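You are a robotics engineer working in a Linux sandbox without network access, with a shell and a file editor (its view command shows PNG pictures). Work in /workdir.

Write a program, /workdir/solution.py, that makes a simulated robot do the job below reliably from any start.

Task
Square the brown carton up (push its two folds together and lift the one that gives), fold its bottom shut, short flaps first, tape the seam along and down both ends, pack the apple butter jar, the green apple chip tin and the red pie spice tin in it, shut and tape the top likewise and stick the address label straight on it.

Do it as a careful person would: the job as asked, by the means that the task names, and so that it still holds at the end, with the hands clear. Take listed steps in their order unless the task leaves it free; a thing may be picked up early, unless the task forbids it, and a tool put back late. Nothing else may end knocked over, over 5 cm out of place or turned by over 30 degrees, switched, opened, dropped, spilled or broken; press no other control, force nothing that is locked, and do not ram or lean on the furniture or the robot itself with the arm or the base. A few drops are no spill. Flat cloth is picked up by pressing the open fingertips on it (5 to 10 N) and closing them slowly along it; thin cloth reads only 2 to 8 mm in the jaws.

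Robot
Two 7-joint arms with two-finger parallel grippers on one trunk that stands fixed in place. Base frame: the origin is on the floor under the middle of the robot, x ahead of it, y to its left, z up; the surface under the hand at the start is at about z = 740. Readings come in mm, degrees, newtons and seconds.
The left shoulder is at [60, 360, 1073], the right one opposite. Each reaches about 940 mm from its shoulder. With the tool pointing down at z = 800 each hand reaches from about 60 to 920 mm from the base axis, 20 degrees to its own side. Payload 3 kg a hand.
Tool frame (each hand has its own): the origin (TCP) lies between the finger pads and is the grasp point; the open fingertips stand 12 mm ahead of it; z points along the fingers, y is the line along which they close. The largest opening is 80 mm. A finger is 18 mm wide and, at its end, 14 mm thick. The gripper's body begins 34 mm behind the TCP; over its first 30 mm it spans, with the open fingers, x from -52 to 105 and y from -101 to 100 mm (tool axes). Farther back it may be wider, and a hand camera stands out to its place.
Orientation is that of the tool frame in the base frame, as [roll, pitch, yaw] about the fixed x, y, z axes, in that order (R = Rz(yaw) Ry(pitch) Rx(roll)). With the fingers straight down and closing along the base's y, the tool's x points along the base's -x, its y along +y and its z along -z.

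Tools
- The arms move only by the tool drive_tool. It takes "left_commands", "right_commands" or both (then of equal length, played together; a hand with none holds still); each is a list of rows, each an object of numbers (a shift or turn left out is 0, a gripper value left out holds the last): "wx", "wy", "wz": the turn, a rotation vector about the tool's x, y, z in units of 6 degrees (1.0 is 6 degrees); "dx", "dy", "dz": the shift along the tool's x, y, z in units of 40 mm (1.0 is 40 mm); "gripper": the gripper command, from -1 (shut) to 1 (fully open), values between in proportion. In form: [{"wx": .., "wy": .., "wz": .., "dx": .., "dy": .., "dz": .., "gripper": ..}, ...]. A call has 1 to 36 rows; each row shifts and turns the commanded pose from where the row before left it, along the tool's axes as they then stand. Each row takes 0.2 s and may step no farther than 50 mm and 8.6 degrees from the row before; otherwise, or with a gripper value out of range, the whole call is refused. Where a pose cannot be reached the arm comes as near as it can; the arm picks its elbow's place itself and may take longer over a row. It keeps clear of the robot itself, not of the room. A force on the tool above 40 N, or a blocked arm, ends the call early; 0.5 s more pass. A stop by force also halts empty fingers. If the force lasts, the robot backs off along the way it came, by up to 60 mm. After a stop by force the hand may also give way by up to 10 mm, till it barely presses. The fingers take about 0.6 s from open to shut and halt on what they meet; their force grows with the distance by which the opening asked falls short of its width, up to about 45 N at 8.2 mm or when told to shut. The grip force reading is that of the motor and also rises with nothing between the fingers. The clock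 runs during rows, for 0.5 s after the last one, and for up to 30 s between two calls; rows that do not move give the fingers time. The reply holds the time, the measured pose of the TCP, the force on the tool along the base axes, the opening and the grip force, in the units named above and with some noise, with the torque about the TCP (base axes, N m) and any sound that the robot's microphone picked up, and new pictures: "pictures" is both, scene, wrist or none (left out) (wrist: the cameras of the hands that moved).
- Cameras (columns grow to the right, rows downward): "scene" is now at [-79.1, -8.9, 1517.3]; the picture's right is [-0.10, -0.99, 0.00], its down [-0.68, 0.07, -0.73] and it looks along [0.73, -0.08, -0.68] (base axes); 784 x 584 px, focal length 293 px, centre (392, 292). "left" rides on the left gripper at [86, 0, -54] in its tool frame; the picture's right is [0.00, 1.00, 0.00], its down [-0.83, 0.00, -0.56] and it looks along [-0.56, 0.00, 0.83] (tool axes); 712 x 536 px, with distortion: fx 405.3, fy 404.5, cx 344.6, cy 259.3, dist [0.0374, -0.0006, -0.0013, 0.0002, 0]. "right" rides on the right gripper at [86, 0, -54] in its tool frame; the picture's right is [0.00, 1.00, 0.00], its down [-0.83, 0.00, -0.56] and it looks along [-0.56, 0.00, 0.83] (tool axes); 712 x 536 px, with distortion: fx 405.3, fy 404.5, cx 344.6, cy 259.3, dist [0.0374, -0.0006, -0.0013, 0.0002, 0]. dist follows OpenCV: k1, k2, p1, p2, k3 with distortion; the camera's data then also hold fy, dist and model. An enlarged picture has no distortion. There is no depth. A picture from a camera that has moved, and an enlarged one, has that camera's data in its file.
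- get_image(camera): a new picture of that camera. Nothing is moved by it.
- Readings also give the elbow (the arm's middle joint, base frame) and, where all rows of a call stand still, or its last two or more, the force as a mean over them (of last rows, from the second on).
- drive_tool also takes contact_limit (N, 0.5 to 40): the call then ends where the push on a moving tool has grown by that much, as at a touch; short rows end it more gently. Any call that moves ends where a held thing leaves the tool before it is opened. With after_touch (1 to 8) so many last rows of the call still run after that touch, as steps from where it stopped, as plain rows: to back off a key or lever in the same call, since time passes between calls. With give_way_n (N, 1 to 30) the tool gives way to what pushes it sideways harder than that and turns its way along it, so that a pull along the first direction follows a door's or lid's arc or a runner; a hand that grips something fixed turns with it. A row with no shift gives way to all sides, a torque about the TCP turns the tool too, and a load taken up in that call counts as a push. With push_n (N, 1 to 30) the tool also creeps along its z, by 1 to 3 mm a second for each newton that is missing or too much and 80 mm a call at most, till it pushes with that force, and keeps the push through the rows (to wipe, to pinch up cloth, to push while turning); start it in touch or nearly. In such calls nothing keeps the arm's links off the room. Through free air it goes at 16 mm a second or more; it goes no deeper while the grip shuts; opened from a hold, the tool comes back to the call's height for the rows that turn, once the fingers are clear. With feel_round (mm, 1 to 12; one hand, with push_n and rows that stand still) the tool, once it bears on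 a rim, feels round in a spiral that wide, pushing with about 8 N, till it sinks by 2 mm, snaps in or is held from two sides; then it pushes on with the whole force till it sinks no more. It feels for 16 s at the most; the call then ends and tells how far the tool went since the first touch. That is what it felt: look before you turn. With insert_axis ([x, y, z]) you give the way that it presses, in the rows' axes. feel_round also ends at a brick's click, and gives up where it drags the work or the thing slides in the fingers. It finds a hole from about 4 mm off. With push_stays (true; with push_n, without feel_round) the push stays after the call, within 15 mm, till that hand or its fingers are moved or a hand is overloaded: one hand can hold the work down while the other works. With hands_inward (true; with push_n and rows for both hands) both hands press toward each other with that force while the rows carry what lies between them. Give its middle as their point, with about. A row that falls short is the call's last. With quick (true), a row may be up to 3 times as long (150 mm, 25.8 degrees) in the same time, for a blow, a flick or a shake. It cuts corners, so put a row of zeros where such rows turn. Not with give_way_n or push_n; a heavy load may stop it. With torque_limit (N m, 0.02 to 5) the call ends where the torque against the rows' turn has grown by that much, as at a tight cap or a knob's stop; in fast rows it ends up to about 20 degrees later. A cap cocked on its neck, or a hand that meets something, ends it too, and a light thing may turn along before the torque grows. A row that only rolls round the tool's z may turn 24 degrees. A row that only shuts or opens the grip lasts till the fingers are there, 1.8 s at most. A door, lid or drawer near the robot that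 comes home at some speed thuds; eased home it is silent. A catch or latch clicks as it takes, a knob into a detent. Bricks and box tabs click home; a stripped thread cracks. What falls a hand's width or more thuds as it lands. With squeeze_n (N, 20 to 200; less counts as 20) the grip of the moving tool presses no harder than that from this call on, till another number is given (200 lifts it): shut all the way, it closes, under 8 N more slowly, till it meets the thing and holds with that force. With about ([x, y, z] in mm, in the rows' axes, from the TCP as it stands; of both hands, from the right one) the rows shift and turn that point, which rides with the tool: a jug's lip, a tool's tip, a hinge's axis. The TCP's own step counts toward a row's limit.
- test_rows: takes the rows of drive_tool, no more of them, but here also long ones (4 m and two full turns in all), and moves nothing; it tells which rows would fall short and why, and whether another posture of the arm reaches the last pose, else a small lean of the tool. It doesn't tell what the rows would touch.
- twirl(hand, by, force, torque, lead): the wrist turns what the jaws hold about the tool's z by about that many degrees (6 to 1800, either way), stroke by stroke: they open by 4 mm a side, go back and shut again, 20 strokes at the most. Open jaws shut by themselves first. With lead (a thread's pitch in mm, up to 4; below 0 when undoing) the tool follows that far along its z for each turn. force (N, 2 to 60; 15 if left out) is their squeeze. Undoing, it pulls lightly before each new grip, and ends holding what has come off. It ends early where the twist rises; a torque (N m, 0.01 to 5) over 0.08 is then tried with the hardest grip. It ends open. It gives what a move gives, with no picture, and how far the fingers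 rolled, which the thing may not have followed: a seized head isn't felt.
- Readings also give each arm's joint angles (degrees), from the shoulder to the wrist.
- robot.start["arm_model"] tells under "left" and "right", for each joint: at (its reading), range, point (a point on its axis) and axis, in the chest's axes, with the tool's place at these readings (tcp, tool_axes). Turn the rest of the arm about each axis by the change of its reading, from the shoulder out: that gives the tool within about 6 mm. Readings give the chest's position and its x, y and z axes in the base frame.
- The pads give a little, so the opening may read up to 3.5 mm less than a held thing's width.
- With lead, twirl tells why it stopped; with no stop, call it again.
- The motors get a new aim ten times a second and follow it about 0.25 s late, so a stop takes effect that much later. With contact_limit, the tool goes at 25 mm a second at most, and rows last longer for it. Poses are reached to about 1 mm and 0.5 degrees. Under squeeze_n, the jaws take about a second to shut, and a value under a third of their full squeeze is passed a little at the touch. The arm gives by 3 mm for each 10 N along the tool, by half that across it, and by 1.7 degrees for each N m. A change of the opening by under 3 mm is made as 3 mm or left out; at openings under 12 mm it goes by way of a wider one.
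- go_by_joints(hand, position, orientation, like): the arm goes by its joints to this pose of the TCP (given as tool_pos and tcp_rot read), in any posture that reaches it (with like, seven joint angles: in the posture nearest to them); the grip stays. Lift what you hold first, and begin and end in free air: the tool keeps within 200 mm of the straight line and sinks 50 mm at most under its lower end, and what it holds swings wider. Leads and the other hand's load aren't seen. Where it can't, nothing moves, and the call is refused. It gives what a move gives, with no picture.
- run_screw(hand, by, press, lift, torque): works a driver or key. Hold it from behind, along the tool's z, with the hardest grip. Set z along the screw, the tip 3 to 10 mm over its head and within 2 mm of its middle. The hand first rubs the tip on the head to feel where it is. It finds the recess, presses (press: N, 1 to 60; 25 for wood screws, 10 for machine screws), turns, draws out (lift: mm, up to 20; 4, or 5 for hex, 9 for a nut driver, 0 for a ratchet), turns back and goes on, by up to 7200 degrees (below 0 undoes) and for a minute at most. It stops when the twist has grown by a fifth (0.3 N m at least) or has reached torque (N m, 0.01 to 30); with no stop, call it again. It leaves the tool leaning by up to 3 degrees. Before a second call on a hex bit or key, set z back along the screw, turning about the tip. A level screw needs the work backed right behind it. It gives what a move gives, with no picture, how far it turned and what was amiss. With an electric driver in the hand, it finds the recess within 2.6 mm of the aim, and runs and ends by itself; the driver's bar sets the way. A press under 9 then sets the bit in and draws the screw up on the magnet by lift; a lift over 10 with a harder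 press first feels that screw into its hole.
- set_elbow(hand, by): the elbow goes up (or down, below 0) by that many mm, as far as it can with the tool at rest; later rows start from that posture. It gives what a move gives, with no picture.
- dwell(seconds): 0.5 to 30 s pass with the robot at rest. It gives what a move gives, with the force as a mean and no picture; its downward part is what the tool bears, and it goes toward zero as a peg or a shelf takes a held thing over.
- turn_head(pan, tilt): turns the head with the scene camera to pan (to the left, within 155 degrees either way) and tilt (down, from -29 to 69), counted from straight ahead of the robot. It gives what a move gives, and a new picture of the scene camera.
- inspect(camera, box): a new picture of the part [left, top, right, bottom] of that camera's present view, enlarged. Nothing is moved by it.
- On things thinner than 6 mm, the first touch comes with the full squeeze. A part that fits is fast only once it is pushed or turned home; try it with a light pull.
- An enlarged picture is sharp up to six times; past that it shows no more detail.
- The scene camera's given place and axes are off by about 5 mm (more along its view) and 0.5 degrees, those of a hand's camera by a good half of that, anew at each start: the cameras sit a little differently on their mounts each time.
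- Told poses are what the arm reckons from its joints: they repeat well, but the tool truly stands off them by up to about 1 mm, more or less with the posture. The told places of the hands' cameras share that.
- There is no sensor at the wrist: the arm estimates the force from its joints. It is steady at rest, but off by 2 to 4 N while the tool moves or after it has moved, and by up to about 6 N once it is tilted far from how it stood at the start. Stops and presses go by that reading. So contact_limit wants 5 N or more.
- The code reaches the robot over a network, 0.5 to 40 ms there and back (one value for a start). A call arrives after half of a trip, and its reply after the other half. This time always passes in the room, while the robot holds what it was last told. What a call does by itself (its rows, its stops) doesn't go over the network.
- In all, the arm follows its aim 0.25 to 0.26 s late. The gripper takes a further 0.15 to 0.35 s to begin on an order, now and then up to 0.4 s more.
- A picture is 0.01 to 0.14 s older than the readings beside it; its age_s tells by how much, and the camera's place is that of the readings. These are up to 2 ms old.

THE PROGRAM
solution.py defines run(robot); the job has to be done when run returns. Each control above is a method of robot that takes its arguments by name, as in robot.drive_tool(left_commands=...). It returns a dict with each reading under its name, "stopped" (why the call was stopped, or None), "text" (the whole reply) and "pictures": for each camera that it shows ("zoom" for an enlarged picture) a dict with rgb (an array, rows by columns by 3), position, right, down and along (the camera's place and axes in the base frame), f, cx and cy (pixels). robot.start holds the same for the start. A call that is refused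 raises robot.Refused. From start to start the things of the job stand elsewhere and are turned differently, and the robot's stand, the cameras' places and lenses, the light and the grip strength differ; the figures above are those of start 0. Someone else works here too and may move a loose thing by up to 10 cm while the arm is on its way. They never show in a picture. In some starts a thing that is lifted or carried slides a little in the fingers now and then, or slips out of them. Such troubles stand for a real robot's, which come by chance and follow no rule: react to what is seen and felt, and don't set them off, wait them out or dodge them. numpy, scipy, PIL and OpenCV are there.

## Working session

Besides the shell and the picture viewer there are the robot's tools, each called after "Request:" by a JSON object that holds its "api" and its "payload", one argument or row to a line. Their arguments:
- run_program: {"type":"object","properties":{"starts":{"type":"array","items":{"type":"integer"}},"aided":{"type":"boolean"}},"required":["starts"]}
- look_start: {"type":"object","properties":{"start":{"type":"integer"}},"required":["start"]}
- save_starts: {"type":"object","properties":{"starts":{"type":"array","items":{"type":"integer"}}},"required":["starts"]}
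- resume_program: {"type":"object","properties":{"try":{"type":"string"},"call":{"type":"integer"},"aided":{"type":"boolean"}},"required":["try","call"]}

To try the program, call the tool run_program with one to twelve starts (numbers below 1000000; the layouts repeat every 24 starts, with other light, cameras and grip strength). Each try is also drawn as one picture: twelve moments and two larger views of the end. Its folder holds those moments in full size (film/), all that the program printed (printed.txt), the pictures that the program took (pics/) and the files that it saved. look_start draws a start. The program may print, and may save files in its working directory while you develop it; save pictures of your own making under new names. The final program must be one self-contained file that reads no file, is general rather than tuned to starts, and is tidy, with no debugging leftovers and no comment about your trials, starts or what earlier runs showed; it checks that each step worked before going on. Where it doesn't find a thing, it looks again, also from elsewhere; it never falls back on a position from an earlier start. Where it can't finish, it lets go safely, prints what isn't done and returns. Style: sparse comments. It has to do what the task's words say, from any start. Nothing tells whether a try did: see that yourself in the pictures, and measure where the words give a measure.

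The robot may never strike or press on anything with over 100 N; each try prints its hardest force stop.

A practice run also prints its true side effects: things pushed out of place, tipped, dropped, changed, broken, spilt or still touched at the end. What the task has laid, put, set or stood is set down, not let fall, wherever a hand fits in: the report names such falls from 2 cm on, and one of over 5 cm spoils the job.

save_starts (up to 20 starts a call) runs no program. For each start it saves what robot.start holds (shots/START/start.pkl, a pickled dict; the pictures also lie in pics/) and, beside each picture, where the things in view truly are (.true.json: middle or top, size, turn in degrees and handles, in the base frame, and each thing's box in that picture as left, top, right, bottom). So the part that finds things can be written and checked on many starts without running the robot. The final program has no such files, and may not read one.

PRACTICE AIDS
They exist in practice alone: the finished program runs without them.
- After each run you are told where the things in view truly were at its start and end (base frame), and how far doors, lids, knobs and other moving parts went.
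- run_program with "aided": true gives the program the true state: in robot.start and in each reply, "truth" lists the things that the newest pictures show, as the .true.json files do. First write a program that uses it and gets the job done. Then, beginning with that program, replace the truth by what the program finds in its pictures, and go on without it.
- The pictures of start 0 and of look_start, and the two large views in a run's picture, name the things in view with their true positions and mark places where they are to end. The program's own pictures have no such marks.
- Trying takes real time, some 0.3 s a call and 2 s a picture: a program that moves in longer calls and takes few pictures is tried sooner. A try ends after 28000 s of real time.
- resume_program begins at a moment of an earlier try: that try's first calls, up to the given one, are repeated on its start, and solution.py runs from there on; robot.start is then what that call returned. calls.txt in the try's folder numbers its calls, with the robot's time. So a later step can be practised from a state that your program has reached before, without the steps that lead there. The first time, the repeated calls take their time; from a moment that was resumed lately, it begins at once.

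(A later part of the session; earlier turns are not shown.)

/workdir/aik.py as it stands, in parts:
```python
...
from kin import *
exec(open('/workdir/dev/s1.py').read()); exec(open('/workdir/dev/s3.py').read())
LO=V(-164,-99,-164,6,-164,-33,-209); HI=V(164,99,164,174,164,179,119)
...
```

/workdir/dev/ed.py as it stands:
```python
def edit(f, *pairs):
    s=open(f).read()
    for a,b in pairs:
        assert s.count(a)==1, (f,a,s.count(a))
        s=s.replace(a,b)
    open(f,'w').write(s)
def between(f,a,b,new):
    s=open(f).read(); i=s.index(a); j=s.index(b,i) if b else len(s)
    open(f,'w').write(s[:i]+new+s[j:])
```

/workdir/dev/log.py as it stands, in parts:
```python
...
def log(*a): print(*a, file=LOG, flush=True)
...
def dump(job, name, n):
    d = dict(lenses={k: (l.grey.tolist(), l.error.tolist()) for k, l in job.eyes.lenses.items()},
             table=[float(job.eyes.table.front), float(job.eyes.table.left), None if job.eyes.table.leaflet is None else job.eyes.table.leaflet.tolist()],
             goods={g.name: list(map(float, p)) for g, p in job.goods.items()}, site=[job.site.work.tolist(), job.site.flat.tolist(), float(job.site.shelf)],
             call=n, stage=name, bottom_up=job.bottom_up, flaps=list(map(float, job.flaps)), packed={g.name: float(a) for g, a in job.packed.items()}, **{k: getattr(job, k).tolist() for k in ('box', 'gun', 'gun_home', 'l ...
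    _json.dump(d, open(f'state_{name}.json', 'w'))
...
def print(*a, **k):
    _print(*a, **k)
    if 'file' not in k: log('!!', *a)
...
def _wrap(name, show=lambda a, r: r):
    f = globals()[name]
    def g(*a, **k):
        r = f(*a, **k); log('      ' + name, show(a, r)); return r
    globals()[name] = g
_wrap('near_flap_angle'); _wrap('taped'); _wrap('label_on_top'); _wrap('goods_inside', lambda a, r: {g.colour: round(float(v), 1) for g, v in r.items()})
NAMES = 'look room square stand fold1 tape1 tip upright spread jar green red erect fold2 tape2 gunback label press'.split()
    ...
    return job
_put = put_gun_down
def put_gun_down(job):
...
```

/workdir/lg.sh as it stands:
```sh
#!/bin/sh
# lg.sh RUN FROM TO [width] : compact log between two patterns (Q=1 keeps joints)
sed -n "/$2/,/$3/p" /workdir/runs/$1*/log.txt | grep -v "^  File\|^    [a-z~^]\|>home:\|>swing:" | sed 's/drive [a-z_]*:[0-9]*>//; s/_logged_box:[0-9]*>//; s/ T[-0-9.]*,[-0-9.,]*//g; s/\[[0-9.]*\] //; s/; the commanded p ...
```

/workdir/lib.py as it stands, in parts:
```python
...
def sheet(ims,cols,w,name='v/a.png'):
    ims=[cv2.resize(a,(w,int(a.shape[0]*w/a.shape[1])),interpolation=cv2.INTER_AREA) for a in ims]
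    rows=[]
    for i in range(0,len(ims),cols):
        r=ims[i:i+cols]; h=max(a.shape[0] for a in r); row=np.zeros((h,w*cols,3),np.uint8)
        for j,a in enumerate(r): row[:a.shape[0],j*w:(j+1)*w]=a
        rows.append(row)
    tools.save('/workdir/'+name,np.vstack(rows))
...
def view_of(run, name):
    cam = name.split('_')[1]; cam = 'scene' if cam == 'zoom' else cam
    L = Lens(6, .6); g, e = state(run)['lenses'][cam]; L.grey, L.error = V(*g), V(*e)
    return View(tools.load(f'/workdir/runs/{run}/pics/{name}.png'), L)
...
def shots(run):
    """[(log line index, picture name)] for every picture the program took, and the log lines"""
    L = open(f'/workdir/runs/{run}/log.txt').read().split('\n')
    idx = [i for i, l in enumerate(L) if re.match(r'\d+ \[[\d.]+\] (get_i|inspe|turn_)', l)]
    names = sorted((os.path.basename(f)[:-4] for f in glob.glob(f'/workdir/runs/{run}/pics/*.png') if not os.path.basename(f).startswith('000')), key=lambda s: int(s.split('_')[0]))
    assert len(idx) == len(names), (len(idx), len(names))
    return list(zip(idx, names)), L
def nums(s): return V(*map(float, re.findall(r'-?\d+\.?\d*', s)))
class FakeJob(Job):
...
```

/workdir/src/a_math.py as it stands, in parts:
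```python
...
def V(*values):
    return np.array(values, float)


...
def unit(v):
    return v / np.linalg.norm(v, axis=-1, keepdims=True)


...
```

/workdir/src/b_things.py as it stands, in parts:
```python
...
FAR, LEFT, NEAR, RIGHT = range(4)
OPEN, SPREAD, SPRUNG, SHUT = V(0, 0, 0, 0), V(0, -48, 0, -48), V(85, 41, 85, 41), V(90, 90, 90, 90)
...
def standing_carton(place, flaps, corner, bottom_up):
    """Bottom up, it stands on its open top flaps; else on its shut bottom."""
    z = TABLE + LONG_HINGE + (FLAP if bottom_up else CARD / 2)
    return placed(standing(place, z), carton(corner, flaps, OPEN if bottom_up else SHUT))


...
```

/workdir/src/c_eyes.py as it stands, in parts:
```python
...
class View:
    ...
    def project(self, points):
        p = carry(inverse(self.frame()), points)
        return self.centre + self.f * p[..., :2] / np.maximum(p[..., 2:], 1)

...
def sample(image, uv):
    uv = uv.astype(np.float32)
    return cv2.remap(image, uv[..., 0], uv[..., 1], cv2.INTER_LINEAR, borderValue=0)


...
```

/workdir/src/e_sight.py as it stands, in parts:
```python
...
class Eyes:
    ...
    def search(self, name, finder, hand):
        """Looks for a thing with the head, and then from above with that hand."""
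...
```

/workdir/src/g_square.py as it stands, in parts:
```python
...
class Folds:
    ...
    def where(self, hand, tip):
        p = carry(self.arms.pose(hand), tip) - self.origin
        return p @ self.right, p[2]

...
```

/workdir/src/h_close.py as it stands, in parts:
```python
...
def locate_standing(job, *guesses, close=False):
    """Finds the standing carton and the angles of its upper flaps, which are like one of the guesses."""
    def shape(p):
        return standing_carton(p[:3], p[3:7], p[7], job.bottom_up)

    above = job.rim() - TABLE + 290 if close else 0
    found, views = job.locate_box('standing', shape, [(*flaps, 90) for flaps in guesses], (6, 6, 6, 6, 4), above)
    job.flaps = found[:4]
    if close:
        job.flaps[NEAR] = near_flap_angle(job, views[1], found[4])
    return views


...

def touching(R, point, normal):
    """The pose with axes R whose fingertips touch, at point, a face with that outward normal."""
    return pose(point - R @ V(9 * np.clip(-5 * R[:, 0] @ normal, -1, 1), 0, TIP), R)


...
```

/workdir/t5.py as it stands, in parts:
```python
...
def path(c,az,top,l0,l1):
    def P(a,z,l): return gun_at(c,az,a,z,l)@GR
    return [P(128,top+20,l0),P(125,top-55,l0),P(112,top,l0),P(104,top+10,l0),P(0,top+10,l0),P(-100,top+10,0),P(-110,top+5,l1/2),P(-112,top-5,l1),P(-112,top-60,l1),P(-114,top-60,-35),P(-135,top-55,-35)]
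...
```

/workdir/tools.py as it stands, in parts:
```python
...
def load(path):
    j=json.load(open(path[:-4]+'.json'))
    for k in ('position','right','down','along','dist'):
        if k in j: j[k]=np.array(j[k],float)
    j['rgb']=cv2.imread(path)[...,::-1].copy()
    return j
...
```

```bash
cd /workdir && cat > t11.py <<'E'
from lib import *
ims=[]
for run in ('061_start1','061_start7','061_start9','061_start5'):
    S,L=shots(run)
    for i,n in S:
        if 'put_gun_down' in L[i] and len([1 for r,_ in ims if r==run])<2:
            ims.append((run,tools.load(f'/workdir/runs/{run}/pics/{n}.png')['rgb'].copy())); cv2.putText(ims[-1][1],run[4:]+' '+n,(10,40),0,1.3,(255,255,0),3)
S,L=shots('061_start1')
k=[n for i,n in S if 'search' in L[i]][-4:]
print(k)
for n in (k[-1],k[-3]): ims.append(('',tools.load(f'/workdir/runs/061_start1/pics/{n}.png')['rgb']))
print([n for i,n in S if 'search' in L[i] and 'inspe' in L[i]][-3:])
sheet([a for _,a in ims],5,320)
E
python3 t11.py; ls runs/061_start1/film | tr '\n' ' '
```

```text
['499_zoom', '501_right', '503_right', '505_right']
['489_zoom', '498_zoom', '499_zoom']
00_0s.png 01_24s.png 02_67s.png 03_94s.png 04_140s.png 05_215s.png 06_307s.png 07_386s.png 08_533s.png 09_656s.png 10_858s.png 11_930s.png 
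```

View /workdir/v/a.png

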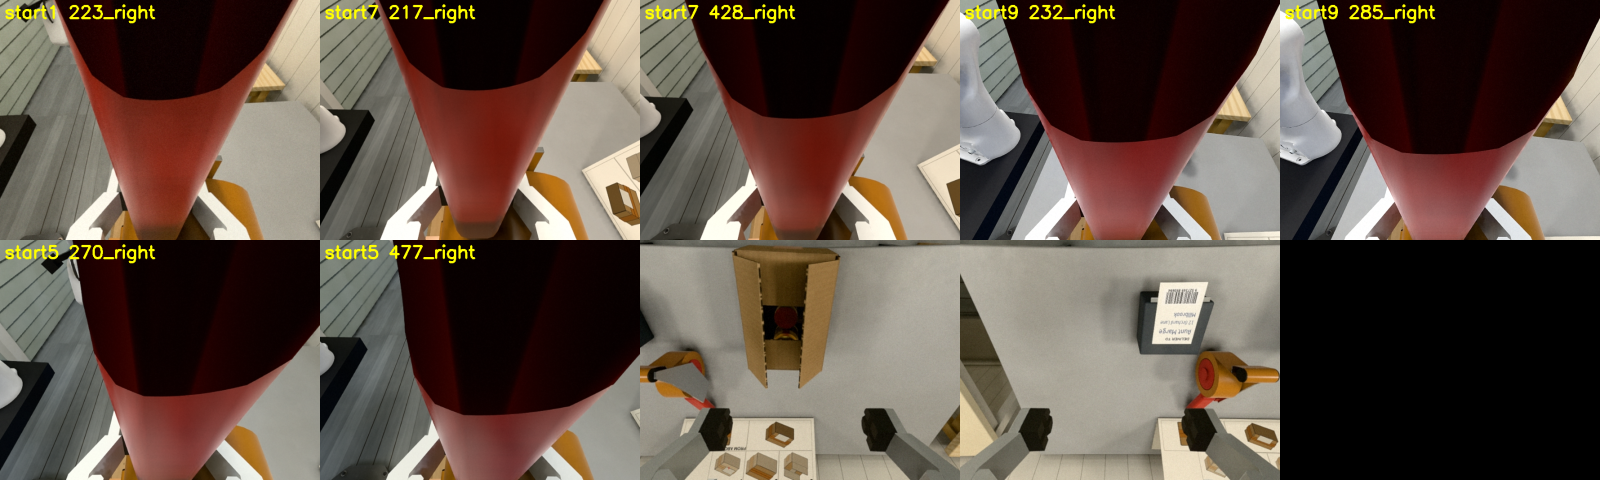

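```bash
cd /workdir && for s in 9 14; do echo "--- $s"; ./lg.sh 061_start$s "== fold1" "Trying again: the tape" 150 | grep -v "get_i\|inspe\|grip_gun\|locate_gun\|hold_f\|leave_seam\|put_gun\|look_over\|take_gun\|fit7\|slide_gun"; done
```

```text
--- 9
== fold1 done, call 149, t=318 box [528.9  82.8   8.1]
      box standing [528.9  82.7   8.2] [86.1 43.8 82.9 40.1 90.3]
      near_flap_angle 44
164 run_tape:1401 |r p582.8,-104.5,1159.5 F-0.1,-1.6,-4.9 o22.0 g24 
165 run_tape:1403 |r p689.3,111.2,1136.4 F0.3,-0.5,-3.6 o22.0 g24 
166 run_tape:1404 |r p678.3,108.6,1044.8 F-1.3,0.5,-4.2 o22.0 g24 
167 bear:1388 |r p660.2,105.8,1045.3 F2.9,1.3,-5.2 o22.0 g24 
168 bear:1388 |r p658.4,105.9,1046.3 F3.3,1.0,-5.5 o22.0 g24 
169 bear:1388 |r p656.2,105.5,1045.3 F4.4,1.1,-4.9 o22.3 g24 heard: rip
170 roll:1398 |r p658.7,106.2,1111.7 F0.2,-0.1,-5.6 o22.0 g24 
171 run_tape:1408 |r p670.4,107.6,1106.9 F-0.9,0.3,-4.1 o22.0 g24 
172 bear:1388 |r p671.1,108.0,1102.2 F0.4,1.0,7.7 o22.0 g24 heard: snap, rip
173 run_tape:1412 |r p671.3,107.5,1131.9 F-0.2,-0.5,-4.9 o22.0 g24 
174 run_tape:1403 |r p688.9,110.7,1137.0 F0.2,-0.2,-4.5 o22.0 g24 
175 run_tape:1404 |r p678.3,109.0,1045.3 F0.2,-0.5,-4.6 o22.0 g24 heard: snap
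176 bear:1388 |r p660.2,105.7,1045.7 F2.5,-0.8,-4.2 o22.0 g24 
177 bear:1388 |r p656.4,105.3,1046.2 F4.7,-0.7,-4.0 o22.3 g24 heard: rip
178 bear:1388 |r p654.4,104.9,1046.3 F4.9,-0.7,-4.2 o22.3 g24 
179 bear:1388 |r p652.5,104.6,1046.5 F4.9,-1.3,-4.4 o22.6 g24 
180 roll:1398 |r p647.1,104.5,1112.7 F-0.8,-0.9,-4.9 o22.0 g24 heard: rip
181 run_tape:1408 |r p670.2,107.9,1107.5 F-0.2,0.1,-2.9 o22.0 g24 
182 bear:1388 |r p670.9,107.9,1103.9 F0.9,0.6,9.5 o22.0 g24 heard: rip
183 roll:1398 |r p626.9,101.3,1091.6 F0.6,-0.6,2.6 o22.0 g24 heard: rip, rip
187 roll:1398 |r p479.1,81.3,1097.0 F-3.2,0.2,-1.6 o22.3 g24 heard: rip, rip, rip, rip
188 run_tape:1418 |r p251.8,47.7,994.2 F-0.7,-0.1,-4.0 o22.9 g24 
189 bear:1388 |r p259.6,49.2,994.0 F-8.6,-1.7,-5.0 o23.8 g24 heard: rip
190 roll:1398 |r p259.0,49.3,953.5 F-5.4,-1.8,-4.0 o23.8 g24 heard: rip
191 run_tape:1423 |r p297.4,54.4,999.1 F-4.9,-0.5,-5.6 o24.9 g24 
192 run_tape:1423 |r p321.5,58.7,1018.5 F-7.3,-2.5,-5.2 o26.4 g24 heard: snap
193 run_tape:1426 |r p295.9,55.0,1018.8 F0.1,-1.4,-4.6 o26.4 g24 
      box standing [528.4  82.8   8.1] [85.1 81.7 85.  48.1 91.8]
!! Trying again: the tape does not run along the seam and down both ends
--- 14
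== fold1 done, call 187, t=417 box [602.7  97.6  -1. ]
      box standing [602.9  97.8  -1.1] [85.7 63.2 81.6 42.8 89.8]
      near_flap_angle 44
202 run_tape:1401 |r p656.8,-98.6,1160.2 F-0.2,-3.2,-3.0 o22.1 g40 
203 run_tape:1403 |r p765.0,99.6,1137.5 F1.8,-2.3,-3.0 o22.1 g40 
204 run_tape:1404 |r p754.2,99.8,1046.3 F2.1,-0.8,-4.4 o22.1 g40 
205 bear:1388 |r p735.8,99.8,1046.3 F4.4,-1.9,-3.2 o22.1 g40 
206 bear:1388 |r p733.3,99.4,1046.3 F6.5,-1.1,-3.8 o22.1 g39 heard: rip
207 bear:1388 |r p731.2,99.6,1047.0 F7.5,-0.5,-4.9 o22.1 g40 
208 roll:1398 |r p733.0,100.3,1113.5 F1.1,-1.5,-2.6 o22.1 g40 heard: rip
209 run_tape:1408 |r p745.4,100.3,1107.9 F1.9,-1.3,-3.5 o22.1 g40 
210 bear:1388 |r p745.9,99.5,1099.7 F1.8,-0.2,4.6 o22.1 g40 heard: rip
211 roll:1398 |r p701.2,100.5,1087.8 F2.6,0.1,4.7 o22.1 g40 heard: rip, rip
215 roll:1398 |r p552.4,104.1,1097.6 F-2.7,1.2,5.3 o22.1 g39 heard: rip, rip, rip, rip
216 run_tape:1418 |r p336.5,107.5,1011.4 F-0.3,-0.6,-4.0 o22.1 g40 
217 bear:1388 |r p345.1,108.4,1010.7 F-4.7,-0.2,-2.3 o22.1 g40 heard: rip
218 bear:1388 |r p345.7,107.8,1010.8 F-5.3,-0.2,-1.9 o22.1 g40 
219 roll:1398 |r p345.8,108.5,970.5 F-3.6,-0.5,-1.8 o22.1 g40 heard: rip
220 run_tape:1423 |r p370.4,107.8,998.2 F0.0,-1.3,-3.0 o22.1 g40 
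221 run_tape:1423 |r p395.7,106.7,1017.2 F-2.1,0.6,-5.4 o22.1 g40 heard: snap
222 run_tape:1426 |r p367.9,107.8,1017.8 F1.1,-0.1,-3.7 o22.1 g40 
      box standing [602.9  98.5  -0.6] [90.4 64.8 90.  85.1 89.1]
!! Trying again: the tape does not run along the seam and down both ends
```

```bash
cd /workdir && cat > t11.py <<'E'
from lib import *
ims=[]
for run in ('061_start9','061_start14'):
    S,L=shots(run)
    for i,n in S:
        if 'inspe' in L[i] and any('Trying again: the tape' in l or 'Traceback' in l for l in L[i:i+4]):
            a=tools.load(f'/workdir/runs/{run}/pics/{n}.png')['rgb'].copy(); cv2.putText(a,run[4:]+' '+n,(10,40),0,1.2,(255,255,0),3); ims.append(a[:,90:700]); print(run,n,L[i][:150],L[i+1])
sheet(ims,3,520)
E
python3 t11.py; ./lg.sh 061_start14 "== stand" "== fold1" 130 | grep "box\|near_f\|!!\|get_i" | cut -c1-200 | sed 's/get_i locate_box:[0-9]*>look_over:[0-9]*//'
```

```text
061_start9 240_zoom 204 [440.3] inspe _logged_box:1816>locate_box:804 back B=90.3 front B=90.3 left B=90.0 left wall=89.8 right B=90.0 right wall=89.8 [539.0, 12.0, 861.0       box standing [528.4  82.8   8.1] [85.1 81.7 85.  48.1 91.8]
061_start9 293_zoom 253 [549.4] inspe _logged_box:1816>locate_box:804 back B=90.3 front B=90.3 left B=90.0 left wall=89.8 right B=90.0 right wall=89.8 [539.0, 12.0, 861.0       box standing [528.6  82.6   8.2] [85.1 81.8 85.  48.4 91.7]
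061_start9 344_zoom 301 [658.5] inspe _logged_box:1816>locate_box:804 back B=90.3 front B=90.3 left B=90.0 left wall=89.8 right B=90.0 right wall=89.8 [539.0, 12.0, 861.0       box standing [528.3  82.7   8.2] [85.1 81.8 85.  47.9 91.8]
061_start14 273_zoom 234 [527.4] inspe _logged_box:1816>locate_box:804 back B=90.2 back T=4.4 front B=90.1 left B=89.8 left wall=89.8 right B=89.8 [602.0, 27.0, 861.0] -1.       box standing [602.9  98.5  -0.6] [90.4 64.8 90.  85.1 89.1]
061_start14 321_zoom 278 [632.4] inspe _logged_box:1816>locate_box:804 back B=90.2 back T=4.3 front B=90.1 left B=89.8 left wall=89.8 right B=89.8 [603.0, 26.0, 861.0] -1.       box standing [604.   98.4  -0.4] [90.3 65.1 90.  84.9 89. ]
061_start14 370_zoom 324 [740.5] inspe _logged_box:1816>locate_box:804 back B=90.1 back T=4.1 front B=90.1 left B=89.8 left wall=89.8 right B=89.8 [603.0, 26.0, 861.0] -1.       box standing [604.2  98.4  -0.4] [90.3 65.2 90.  85.3 89.1]
== stand done, call 96, t=199 box [605.5  10.9   1.3]
97 inspe locate_box:804  [603.0, -62.0, 861.0] 1.0 90
99  front T=1.4 left wall=86.6 right wall=86.6 [603.0, -62.0, 861.0] 1.0 90
      box standing [606.5  11.    1.4] [ 1.1  0.5  0.4  0.  86.3]
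      near_flap_angle 2
107 inspe locate_box:804  [600.0, -58.0, 861.0] 1.0 90
109  left B=57.9 left wall=87.3 right wall=87.3 [600.0, -58.0, 861.0] 1.0 90
      box standing [603.1  14.8   1. ] [ 1.   0.2 61.9  0.  87.2]
      near_flap_angle 70
117 inspe locate_box:804  [601.0, -60.0, 861.0] 1.0 90
119  front T=1.4 left B=57.9 left wall=86.9 right B=58.6 right wall=86.9 [601.0, -60.0, 861.0] 1
      box standing [605.4  12.    0.6] [30.3 -0.3 68.1 -0.1 86.5]
      near_flap_angle 62
!! Trying again: a flap has not stayed folded
121 inspe locate_box:804  [601.0, -60.0, 861.0] 1.0 90
123  front T=1.4 left B=57.9 left wall=86.9 right B=58.6 right wall=86.9 [601.0, -60.0, 861.0] 1
      box standing [605.5  12.    0.6] [30.3 -0.3 60.8 -0.1 86.6]
      near_flap_angle 58
131 inspe locate_box:804 back B=-1.0 [602.0, -61.0, 861.0] 0.0 90
133  back B=-1.0 left B=57.9 left wall=87.2 right B=62.2 right wall=87.2 [602.0, -61.0, 861.0] 0
      box standing [605.9  11.7   0.4] [30.5 -0.3 63.2 -0.3 86.7]
      near_flap_angle 62
!! Trying again: a flap has not stayed folded
135 inspe locate_box:804 back B=-1.0 [602.0, -61.0, 861.0] 0.0 90
137  back B=-1.0 left B=57.9 left wall=87.2 right B=62.2 right wall=87.2 [602.0, -61.0, 861.0] 0
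      box standing [606.2  11.7   0.4] [30.7 -0.4 67.7 -0.1 86.8]
      near_flap_angle 66
145 inspe locate_box:804 back B=-1.0 [602.0, -62.0, 861.0] 0.0 90
147  back B=-1.0 front T=1.1 left B=57.9 left wall=87.2 right B=64.6 right wall=87.2 [602.0, -62
      box standing [606.1  10.6   0.2] [58.4 -0.4 66.   0.  87.1]
      near_flap_angle 62
157 inspe locate_box:804 back B=-1.2 back T=2.5 left B=77.1 left wall=89.2 right B=68.7 [599.0, 25.0, 861.0] -1.0 90
158 inspe locate_box:804 back B=-1.2 back T=2.5 left B=77.1 left wall=89.2 right B=68.7 [599.0, 25.0, 861.0] -1.0 90
160  back B=-1.2 front B=9.8 left B=77.1 left wall=89.2 right B=68.7 right wall=89.2 [599.0, 25.
      box standing [602.5  96.9  -1.2] [59.3 -0.8 62.  10.  88.8]
      near_flap_angle 56
!! Trying again: a flap has not stayed folded
162 inspe locate_box:804 back B=-1.2 back T=2.5 left B=77.1 left wall=89.2 right B=68.7 [599.0, 25.0, 861.0] -1.0 90
164  back B=-1.2 front B=9.8 left B=77.1 left wall=89.2 right B=68.7 right wall=89.2 [599.0, 25.
      box standing [602.3  96.9  -1.2] [60.4 -0.9 58.9 10.2 89. ]
      near_flap_angle 54
174 inspe locate_box:804 back B=-1.2 back T=4.1 front B=43.6 left B=86.6 left wall=89.4 right B=85.5 [599.0, 31.0, 861.0] -1.0 90
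176  back B=-1.2 front B=43.6 front T=1.2 left B=86.6 left wall=89.4 right B=85.5 right wall=89.
      box standing [602.4 103.2  -1.2] [60.5 -0.6 46.5 43.4 89. ]
      near_flap_angle 46
184 inspe locate_box:804 back B=43.6 back T=4.0 front B=42.6 left B=86.1 left wall=89.9 right B=86.1 [601.0, 26.0, 861.0] -1.0 90
186  back B=43.6 back T=4.0 front B=42.6 left B=86.1 left wall=89.9 right B=86.1 right wall=89.9
      box standing [602.7  97.6  -1. ] [68.7 44.1 65.3 43.1 90. ]
      near_flap_angle 48
== fold1 done, call 187, t=417 box [602.7  97.6  -1. ]
```

View /workdir/v/a.png

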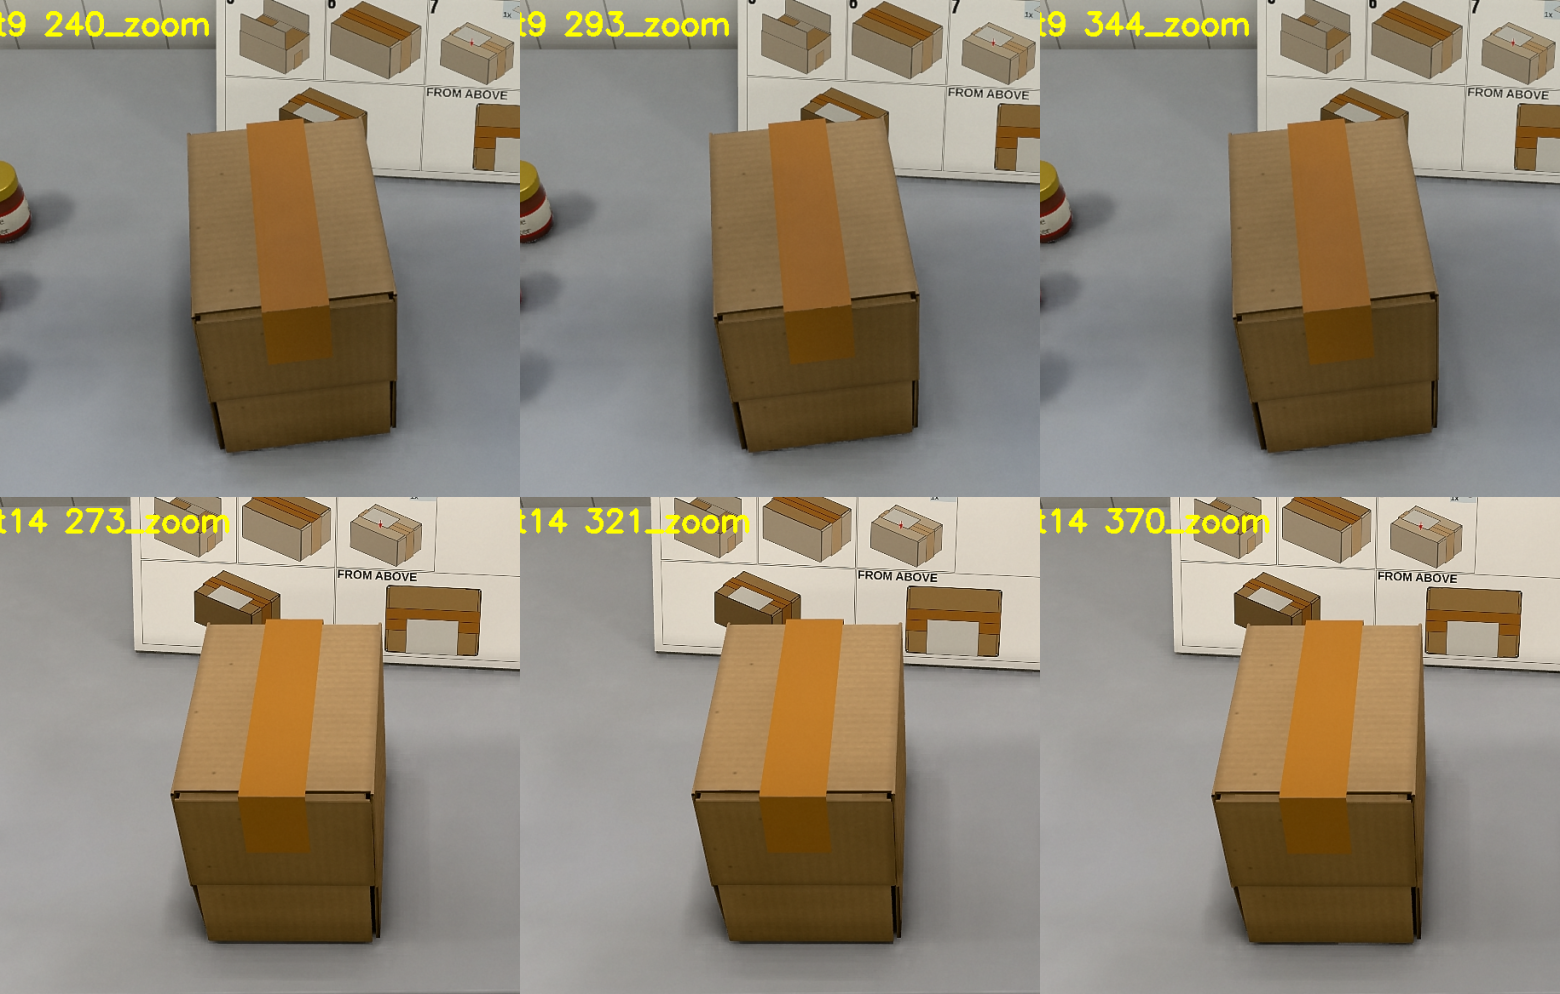

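```bash
cd /workdir && cat > ds.py <<'E'
from lib import *
def dataset(pattern='061_start*'):
    out=[]
    for d in sorted(glob.glob('/workdir/runs/'+pattern)):
        run=os.path.basename(d)
        if not os.path.exists(d+'/state_look.json'): continue
        S,L=shots(run); up=True; stage='look'
        for i,l in enumerate(L):
            if l.startswith('== '): stage=l.split()[1]
            if 'box standing' not in l: continue
            up=stage in('square','stand','fold1','tape1')
            prev=[(j,n) for j,n in S if j<i][-3:]
            if prev[-1][1].endswith('left'): use=[[p for p in prev if p[1].endswith('zoom')][-1],prev[-1]]
            else: use=prev[-1:]
            names=('right B','back B','left B','front B') if up else ('left T','back T','right T','front T')
            true=np.full(4,np.nan)
            for j,_ in use:
                for k,nm in enumerate(names):
                    m=re.search(nm+r'=(-?[\d.]+)',L[j])
                    if m: true[k]=float(m.group(1))
            v=nums(l)
            out.append(dict(run=run,pics=[n for _,n in use],up=up,stage=stage,true=true,box=v[:3],flaps=v[3:7],corner=v[7],line=i))
    return out
E
cat > t11.py <<'E'
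from ds import *
D=dataset(); print(len(D))
for d in D:
    e=d['flaps']-d['true']; e[2]=0
    t=d['true']
    bad=[k for k in (0,1,3) if abs(e[k])>9 and not (k==0 and t[0]>75)]
    if bad: print(d['run'][4:],d['stage'],d['pics'],'true',t,'est',d['flaps'])
E
python3 t11.py | cut -c1-150 | head -50
```

```text
241
start14 stand ['143_zoom', '145_left'] true [58.6  nan 57.9  nan] est [30.3 -0.3 68.1 -0.1]
start14 stand ['148_zoom', '150_left'] true [58.6  nan 57.9  nan] est [30.3 -0.3 60.8 -0.1]
start14 stand ['159_zoom', '161_left'] true [62.2 -1.  57.9  nan] est [30.5 -0.3 63.2 -0.3]
start14 stand ['164_zoom', '166_left'] true [62.2 -1.  57.9  nan] est [30.7 -0.4 67.7 -0.1]
start14 stand ['190_zoom', '192_left'] true [68.7 -1.2 77.1  9.8] est [59.3 -0.8 62.  10. ]
start14 fold1 ['223_zoom', '225_left'] true [86.1 43.6 86.1 42.6] est [85.7 63.2 81.6 42.8]
start14 fold1 ['273_zoom'] true [89.8 90.2 89.8 90.1] est [90.4 64.8 90.  85.1]
start14 fold1 ['274_zoom', '276_left'] true [89.8 90.2 89.8 90.1] est [91.4 62.9 90.  85.9]
start14 fold1 ['321_zoom'] true [89.8 90.2 89.8 90.1] est [90.3 65.1 90.  84.9]
start14 fold1 ['322_zoom', '324_left'] true [89.8 90.2 89.8 90.1] est [91.2 63.3 90.  85.9]
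start14 fold1 ['370_zoom'] true [89.8 90.1 89.8 90.1] est [90.3 65.2 90.  85.3]
start9 fold1 ['240_zoom'] true [90.  90.3 90.  90.3] est [85.1 81.7 85.  48.1]
start9 fold1 ['243_zoom', '245_left'] true [90.  90.3 90.  90.3] est [85.9 86.1 85.  41.1]
start9 fold1 ['293_zoom'] true [90.  90.3 90.  90.3] est [85.1 81.8 85.  48.4]
start9 fold1 ['294_zoom', '296_left'] true [90.  90.3 90.  90.3] est [86.  86.2 85.  43.3]
start9 fold1 ['344_zoom'] true [90.  90.3 90.  90.3] est [85.1 81.8 85.  47.9]
```

```bash
cd /workdir && cat > t11.py <<'E'
from ds import *
D=dataset()
def sharp(view):
    g=np.log(view.rgb[...,0]+20); gy,gx=np.gradient(g); return np.dstack([gx,gy]).astype(np.float32)
def scores(box,up,corner,views,grads,k,angles):
    out=[]
    t=np.linspace(0.15,0.85,20)[:,None]
    for a in angles:
        f=standing_carton(box,OPEN+a,corner,up)[3*k+1]
        s=[]
        for view,G in zip(views,grads):
            uv=view.project(f)
            for pairs in (((1,5),(3,7)),((0,1),(2,3)),((4,5),(6,7))):
                best=0
                for i,j in pairs:
                    p=uv[i]+t*(uv[j]-uv[i]); n=unit(uv[j]-uv[i])[::-1]*V(1,-1)
                    pts=p[None]+V(-1,0,1)[:,None,None]*n
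                    g=abs(sample(G,pts)@n)
                    best=max(best,np.minimum(g/0.06,1).mean(1).max())
                s.append(best)
        out.append(s)
    return np.array(out)
res=[]
A=np.arange(-60,93,2)
for d in D:
    if len(d['pics'])<2: continue
    views=[view_of(d['run'],n) for n in d['pics']]; G=[sharp(v) for v in views]
    d['S']=[scores(d['box'],d['up'],d['corner'],views,G,k,A) for k in range(4)]
    res.append(d)
pickle.dump(res,open('/tmp/flap.pkl','wb')); print(len(res))
E
time python3 t11.py; cat > t12.py <<'E'
from lib import *
R=pickle.load(open('/tmp/flap.pkl','rb')); A=np.arange(-60,93,2)
def ev(w,lo=-14,hi=80,show=False):
    errs={k:[] for k in range(4)}
    for d in R:
        t=d['true']
        for k in range(4):
            if np.isnan(t[k]) or t[k]>78 or t[k]<lo: continue
            s=d['S'][k]@w; s=np.where((A>=lo)&(A<=hi),s,-1); e=A[s.argmax()]-t[k]; errs[k].append(e)
            if show and abs(e)>7: print(d['run'][4:],d['pics'],k,t,A[s.argmax()],round(s.max(),2),round(s[abs(A-t[k])<3].max(),2))
    print(w,[(len(e),int((np.abs(e)>7).sum()),round(float(np.median(e)),1),round(float(np.percentile(np.abs(e),90)),1)) for e in errs.values()])
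for w in ((1,1,1,1,1,1),(0,0,0,1,1,1),(1,1,1,0,0,0),(2,1,1,2,1,1),(1,0,0,1,0,0)): ev(V(*w))
ev(V(2,1,1,2,1,1),show=True)
E
python3 t12.py | cut -c1-170 | head -40
```

```text
145
[1. 1. 1. 1. 1. 1.] [(29, 0, -0.5, 1.8), (72, 0, -0.1, 1.2), (40, 2, -1.7, 5.8), (76, 0, -0.2, 1.3)]
[0. 0. 0. 1. 1. 1.] [(29, 0, -1.4, 2.5), (72, 0, -0.1, 1.3), (40, 8, -1.9, 8.9), (76, 0, -0.5, 1.7)]
[1. 1. 1. 0. 0. 0.] [(29, 1, -0.3, 2.3), (72, 0, -0.3, 1.3), (40, 18, -6.0, 11.9), (76, 0, 0.2, 1.3)]
[2. 1. 1. 2. 1. 1.] [(29, 0, -0.6, 1.8), (72, 0, -0.1, 1.2), (40, 1, -1.3, 5.4), (76, 0, -0.2, 1.5)]
[1. 0. 0. 1. 0. 0.] [(29, 1, 0.4, 3.5), (72, 0, -0.1, 2.8), (40, 4, -5.0, 7.0), (76, 0, -0.1, 2.7)]
start9 ['152_zoom', '154_left'] 2 [59.2  nan 59.   nan] 50 8.0 8.0
[2. 1. 1. 2. 1. 1.] [(29, 0, -0.6, 1.8), (72, 0, -0.1, 1.2), (40, 1, -1.3, 5.4), (76, 0, -0.2, 1.5)]
real	0m41.933s
user	0m40.913s
sys	0m0.639s
```

```bash
cd /workdir && sed -i 's/np.minimum(g\/0.06,1).mean(1).max()/(g\/(g+0.05)).mean(1).max()/' t11.py && python3 t11.py && cat > t12.py <<'E'
from lib import *
R=pickle.load(open('/tmp/flap.pkl','rb')); A=np.arange(-60,93,2)
def ev(w,lo=-14,hi=80,show=False):
    errs={k:[] for k in range(4)}
    for d in R:
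        t=d['true']
        for k in range(4):
            if np.isnan(t[k]) or t[k]>78 or t[k]<lo: continue
            s=d['S'][k]@w; s=np.where((A>=lo)&(A<=hi),s,-1); e=A[s.argmax()]-t[k]; errs[k].append(e)
            if show and abs(e)>7: print(d['run'][4:],d['pics'],k,t,A[s.argmax()],round(s.max(),2),round(s[abs(A-t[k])<3].max(),2))
    print(w,[(len(e),int((np.abs(e)>7).sum()),round(float(np.median(e)),1),round(float(np.percentile(np.abs(e),90)),1)) for e in errs.values()])
for w in ((1,1,1,1,1,1),(2,1,1,2,1,1)): ev(V(*w),-60,92,True)
w=V(1,1,1,1,1,1)
print('unknown truth:')
import collections
for k in range(4): print(k,sorted(collections.Counter(int(A[(d['S'][k]@w).argmax()]) for d in R if np.isnan(d['true'][k])).items()))
print('shut long:',sorted((int(A[(d['S'][k]@w).argmax()]),round(float((d['S'][k]@w).max()),1)) for d in R for k in (1,3) if d['true'][k]>85))
print('sprung long scores',np.percentile([(d['S'][k]@w).max() for d in R for k in (1,3) if 30<d['true'][k]<55],(0,10,50,100)))
print('short under long:',[sorted(collections.Counter(int(A[(d['S'][k]@w).argmax()])//10*10 for d in R if d['true'][k]>78).items()) for k in (0,2)])
E
python3 t12.py | cut -c1-600 | head -40
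```

```text
145
[1. 1. 1. 1. 1. 1.] [(29, 0, -0.5, 1.6), (84, 0, 0.5, 1.2), (40, 0, 0.3, 3.0), (82, 0, 0.3, 1.2)]
[2. 1. 1. 2. 1. 1.] [(29, 0, -0.4, 1.5), (84, 0, 0.5, 1.2), (40, 0, 0.2, 3.0), (82, 0, 0.2, 1.2)]
unknown truth:
0 [(-2, 3), (0, 25), (2, 12)]
1 [(0, 37), (2, 1)]
2 [(-2, 6), (0, 18), (2, 1)]
3 [(-2, 1), (0, 38), (2, 1)]
shut long: [(82, 1.9), (84, 2.3), (88, 1.9), (88, 2.0), (88, 2.0), (88, 2.1), (88, 2.1), (88, 2.1), (88, 2.2), (88, 2.2), (88, 2.2), (88, 2.3), (88, 2.3), (88, 2.3), (88, 2.4), (88, 2.4), (88, 2.4), (88, 2.5), (88, 2.5), (88, 2.5), (88, 2.5), (88, 2.6), (90, 1.8), (90, 1.9), (90, 2.0), (90, 2.0), (90, 2.1), (90, 2.1), (90, 2.1), (90, 2.2), (90, 2.2), (90, 2.2), (90, 2.3), (90, 2.3), (90, 2.3), (90, 2.3), (90, 2.3), (90, 2.3), (90, 2.4), (90, 2.4), (90, 2.4), (90, 2.5), (90, 2.5), (90, 2.5), (90, 2.5), (90, 2.6)]
sprung long scores [3.6 3.7 4.1 4.7]
short under long: [[(-50, 1), (-40, 1), (0, 3), (10, 4), (40, 14), (50, 12), (60, 6), (70, 2), (80, 33)], [(-60, 1), (-50, 20), (-40, 35), (-20, 3), (70, 2), (80, 19)]]
```

```bash
cd /workdir && cat > /tmp/e.py <<'E'
import sys; sys.path.insert(0,'/workdir/dev')
from ed import *
between('/workdir/src/h_close.py', "    job.flaps = found[:4]", "def touching(", '''    job.flaps = V(*(flap_angle(job, views, flap, found[4]) for flap in range(4)))
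    if job.flaps[[LEFT, RIGHT]].max() > 20:
        job.flaps[[NEAR, FAR]] = SPRUNG[[NEAR, FAR]]
    return views


def flap_angle(job, views, flap, corner):
    """A folded flap is no part of the outline, so it is found by the sharp lines of its three edges."""
    slopes = [np.dstack(np.gradient(np.log(view.rgb[..., 0] + 20))[::-1]) for view in views]
    edges = (((1, 5), (3, 7)), ((0, 1), (2, 3)), ((4, 5), (6, 7)))

    def sharpness(slope, a, b):
        normal = unit(b - a)[::-1] * V(1, -1)
        lines = a + np.linspace(0.15, 0.85, 20)[:, None] * (b - a) + V(-1, 0, 1)[:, None, None] * normal
        steep = abs(sample(slope, lines) @ normal)
        return (steep / (steep + 0.05)).mean(1).max()

    def match(angle):
        slab = standing_carton(job.box, OPEN + angle, corner, job.bottom_up)[3 * flap + 1]
        return sum(max(sharpness(slope, *view.project(slab[list(ends)])) for ends in faces)
                   for view, slope in zip(views, slopes) for faces in edges)

    return max(range(-60 if flap in (LEFT, RIGHT) else -10, 91, 2), key=match)


''')
edit('/workdir/dev/log.py', ("_wrap('near_flap_angle'); ", "_wrap('locate_standing', lambda a, r: a[0].flaps); "))
E
python3 /tmp/e.py; cat > t11.py <<'E'
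from ds import *
n=0
for d in dataset():
    if len(d['pics'])>1: continue
    views=[view_of(d['run'],n) for n in d['pics']]; job=FakeJob(d['box'],d['up']); n+=1
    f=V(*(flap_angle(job,views,k,d['corner']) for k in range(4))); t=np.nan_to_num(d['true'])
    if max(abs(f-t)[[1,3]])>7 or (t[1]<20 and max(abs(f-t))>7): print(d['run'][4:],d['stage'],d['pics'],d['true'],f)
print(n)
E
python3 t11.py | head -30;  ./lg.sh 061_start14 "^149" "^157" 200;  ./lg.sh 061_start14 "^166" "^174" 200; for s in 5 13; do ./lg.sh 061_start$s "== stand" "== tape2" 200 | grep -B13 "flap has not" | grep -v "inspe\|look_over:[0-9]* |"; done
```

```text
start1 fold1 ['227_zoom'] [nan nan nan nan] [36. 90. 58. 90.]
start1 tape1 ['239_zoom'] [nan nan nan nan] [36. 90. 62. 90.]
start1 upright ['282_zoom'] [  nan   nan   nan -48.7] [  2. -48.   0. -48.]
start1 spread ['283_zoom'] [  nan   nan   nan -48.7] [  0. -48.   0. -48.]
start1 jar ['300_zoom'] [  nan   nan   nan -48.7] [  0. -48.   0. -48.]
start1 green ['318_zoom'] [  nan   nan   nan -48.7] [  0. -48.   0. -48.]
start1 green ['329_zoom'] [  nan   nan   nan -48.7] [  0. -48.   2. -48.]
start1 red ['349_zoom'] [  nan   nan   nan -48.7] [  0. -48.   0. -48.]
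start1 red ['353_zoom'] [  nan   nan   nan -11.4] [  0. -12.   0. -12.]
start11 fold1 ['230_zoom'] [nan nan nan nan] [ 48.  90. -10.  90.]
start11 tape1 ['242_zoom'] [nan nan nan nan] [ 48.  90. -10.  90.]
start11 fold2 ['447_zoom'] [nan nan nan nan] [ 50.  88. -10.  90.]
start12 fold1 ['273_zoom'] [nan nan nan nan] [50. 90. 16. 90.]
start12 tape1 ['285_zoom'] [nan nan nan nan] [50. 90. 22. 90.]
start12 fold2 ['479_zoom'] [nan nan nan nan] [12. 90. -2. 90.]
start13 fold1 ['250_zoom'] [89.9 90.1 89.9 90.2] [34. 88. 50.  2.]
start13 tape1 ['260_zoom'] [89.9 90.1 89.9 90.2] [32. 88. 62.  2.]
start13 fold2 ['456_zoom'] [nan nan nan nan] [ 50.  90. -10.  90.]
start14 fold1 ['273_zoom'] [89.8 90.2 89.8 90.1] [54. 90. 62. -8.]
start14 fold1 ['321_zoom'] [89.8 90.2 89.8 90.1] [54. 88. 58. -8.]
start14 fold1 ['370_zoom'] [89.8 90.1 89.8 90.1] [54. 88. 64. -8.]
start4 fold1 ['232_zoom'] [nan nan nan nan] [52. 88. 20. 86.]
start4 tape1 ['244_zoom'] [nan nan nan nan] [52. 88. 18. 86.]
start4 upright ['287_zoom'] [  nan   nan   nan -48.5] [  2. -50.   0. -48.]
start4 spread ['288_zoom'] [  nan   nan   nan -48.5] [  2. -50.   0. -48.]
start4 spread ['298_zoom'] [  nan   nan   nan -48.5] [  2. -50.   0. -48.]
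start4 spread ['313_zoom'] [  nan   nan   nan -48.5] [  2. -48.   0. -48.]
start4 spread ['328_zoom'] [  nan   nan   nan -48.5] [  2. -50.   0. -48.]
start5 red ['388_zoom'] [nan -7. nan nan] [  2.  -6.   2. -16.]
start5 fold2 ['483_zoom'] [nan nan nan nan] [ 48.  90. -10.  90.]
149 fold_right_long:1199 |l p605.2,43.3,975.2 F-2.0,0.0,-0.1 o79.5 g0 |r p607.1,-73.9,1012.0 F-0.6,0.6,0.9 o0.0 g31 
150 fold_right_long:1200 |l p605.9,43.5,922.5 F-1.7,0.7,3.0 o79.4 g0 
151 fold_right_long:1201 |r p607.0,-73.8,991.1 F-1.3,0.2,4.4 o0.0 g31 
152 fold_right_long:1202 |r p607.7,-31.2,983.3 F1.5,-2.1,8.3 o0.0 g31 
153 fold_right_long:1203 |l p450.2,449.6,1051.0 F0.0,-1.2,0.1 o79.5 g0 
154 fold_right_long:1204 |r p607.6,0.4,927.0 F1.3,-0.8,1.4 o0.0 g31 
155 leave_long:1187 |r p607.5,-31.1,1020.3 F-0.2,-1.7,0.6 o0.0 g31 
156 leave_long:1188 |r p450.2,-450.9,1049.8 F-1.6,-1.4,0.2 o0.0 g31 
157 inspe locate_box:804 back B=-1.2 back T=2.5 left B=77.1 left wall=89.2 right B=68.7 [599.0, 25.0, 861.0] -1.0 90
166 fold_right_long:1199 |l p603.3,129.9,973.8 F-2.0,0.0,0.7 o79.5 g0 |r p601.7,25.4,1012.1 F-1.2,-1.4,0.6 o0.0 g31 
167 fold_right_long:1200 |l p603.8,129.6,921.9 F-0.2,1.1,2.4 o79.4 g0 
168 fold_right_long:1201 |r p601.6,25.2,990.6 F0.1,-2.0,1.7 o0.0 g31 
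169 fold_right_long:1202 |r p602.4,55.5,980.4 F-0.8,-5.8,1.9 o0.0 g31 
170 fold_right_long:1203 |l p450.2,449.6,1050.2 F-1.5,-0.5,0.1 o79.5 g0 
171 fold_right_long:1204 |r p603.9,86.7,929.0 F1.4,-1.4,6.7 o0.0 g31 
172 leave_long:1187 |r p602.4,56.0,1019.3 F0.8,-2.3,-2.6 o0.0 g31 
173 leave_long:1188 |r p449.6,-450.1,1050.8 F-1.8,-0.6,1.0 o0.0 g31 
174 inspe locate_box:804 back B=-1.2 back T=4.1 front B=43.6 left B=86.6 left wall=89.4 right B=85.5 [599.0, 31.0, 861.0] -1.0 90
145 fold_right_long:1200 |l p606.3,45.4,923.5 F2.2,-1.6,6.9 o79.6 g0 
146 fold_right_long:1201 |r p608.6,-70.3,991.6 F-2.0,1.2,0.2 o0.0 g19 
147 fold_right_long:1202 |r p609.0,-28.4,984.0 F-2.5,-1.3,4.8 o0.0 g19 
148 fold_right_long:1203 |l p450.6,449.8,1051.2 F-1.1,-2.2,1.9 o79.8 g0 
149 fold_right_long:1204 |r p607.9,3.3,927.8 F-2.0,1.7,-2.3 o0.0 g19 
150 leave_long:1187 |r p608.7,-27.2,1021.5 F-3.2,0.2,-2.8 o0.0 g19 
151 leave_long:1188 |r p449.8,-450.7,1049.7 F-1.0,0.4,-0.7 o0.0 g20 
155 get_i locate_box:812>look_over:712 front B=10.0 left B=81.1 left wall=88.5 right B=65.6 right wall=88.5 [615.0, 30.0, 861.0] 4.0 90
      box standing [612.3 101.3   3.4] [59.9  0.1 78.2 10.2 88.5]
      near_flap_angle 48
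!! Trying again: a flap has not stayed folded
129 fold_right_long:1200 |l p603.7,42.6,923.8 F0.2,1.3,3.3 o79.4 g0 
130 fold_right_long:1201 |r p611.0,-71.6,991.9 F-0.2,0.3,5.3 o0.0 g18 
131 fold_right_long:1202 |r p609.2,-29.7,983.7 F-1.3,-2.1,7.8 o0.0 g18 
132 fold_right_long:1203 |l p450.1,450.4,1050.0 F-1.8,2.3,2.6 o79.4 g0 
133 fold_right_long:1204 |r p606.9,1.8,928.0 F-0.1,0.3,0.6 o0.0 g19 
134 leave_long:1187 |r p608.4,-29.1,1020.7 F-0.6,1.5,-1.9 o0.0 g18 
135 leave_long:1188 |r p450.9,-450.7,1049.9 F1.9,0.7,-1.1 o0.0 g18 
139 get_i locate_box:812>look_over:712 back B=-1.1 front B=11.1 left B=82.4 left wall=88.4 right B=67.5 right wall=88.4 [600.0, 39.0, 861.0] 4.0 90
      box standing [598.2 111.7   4.1] [59.8 -0.4 78.2 11.4 88.4]
      near_flap_angle 48
!! Trying again: a flap has not stayed folded
```

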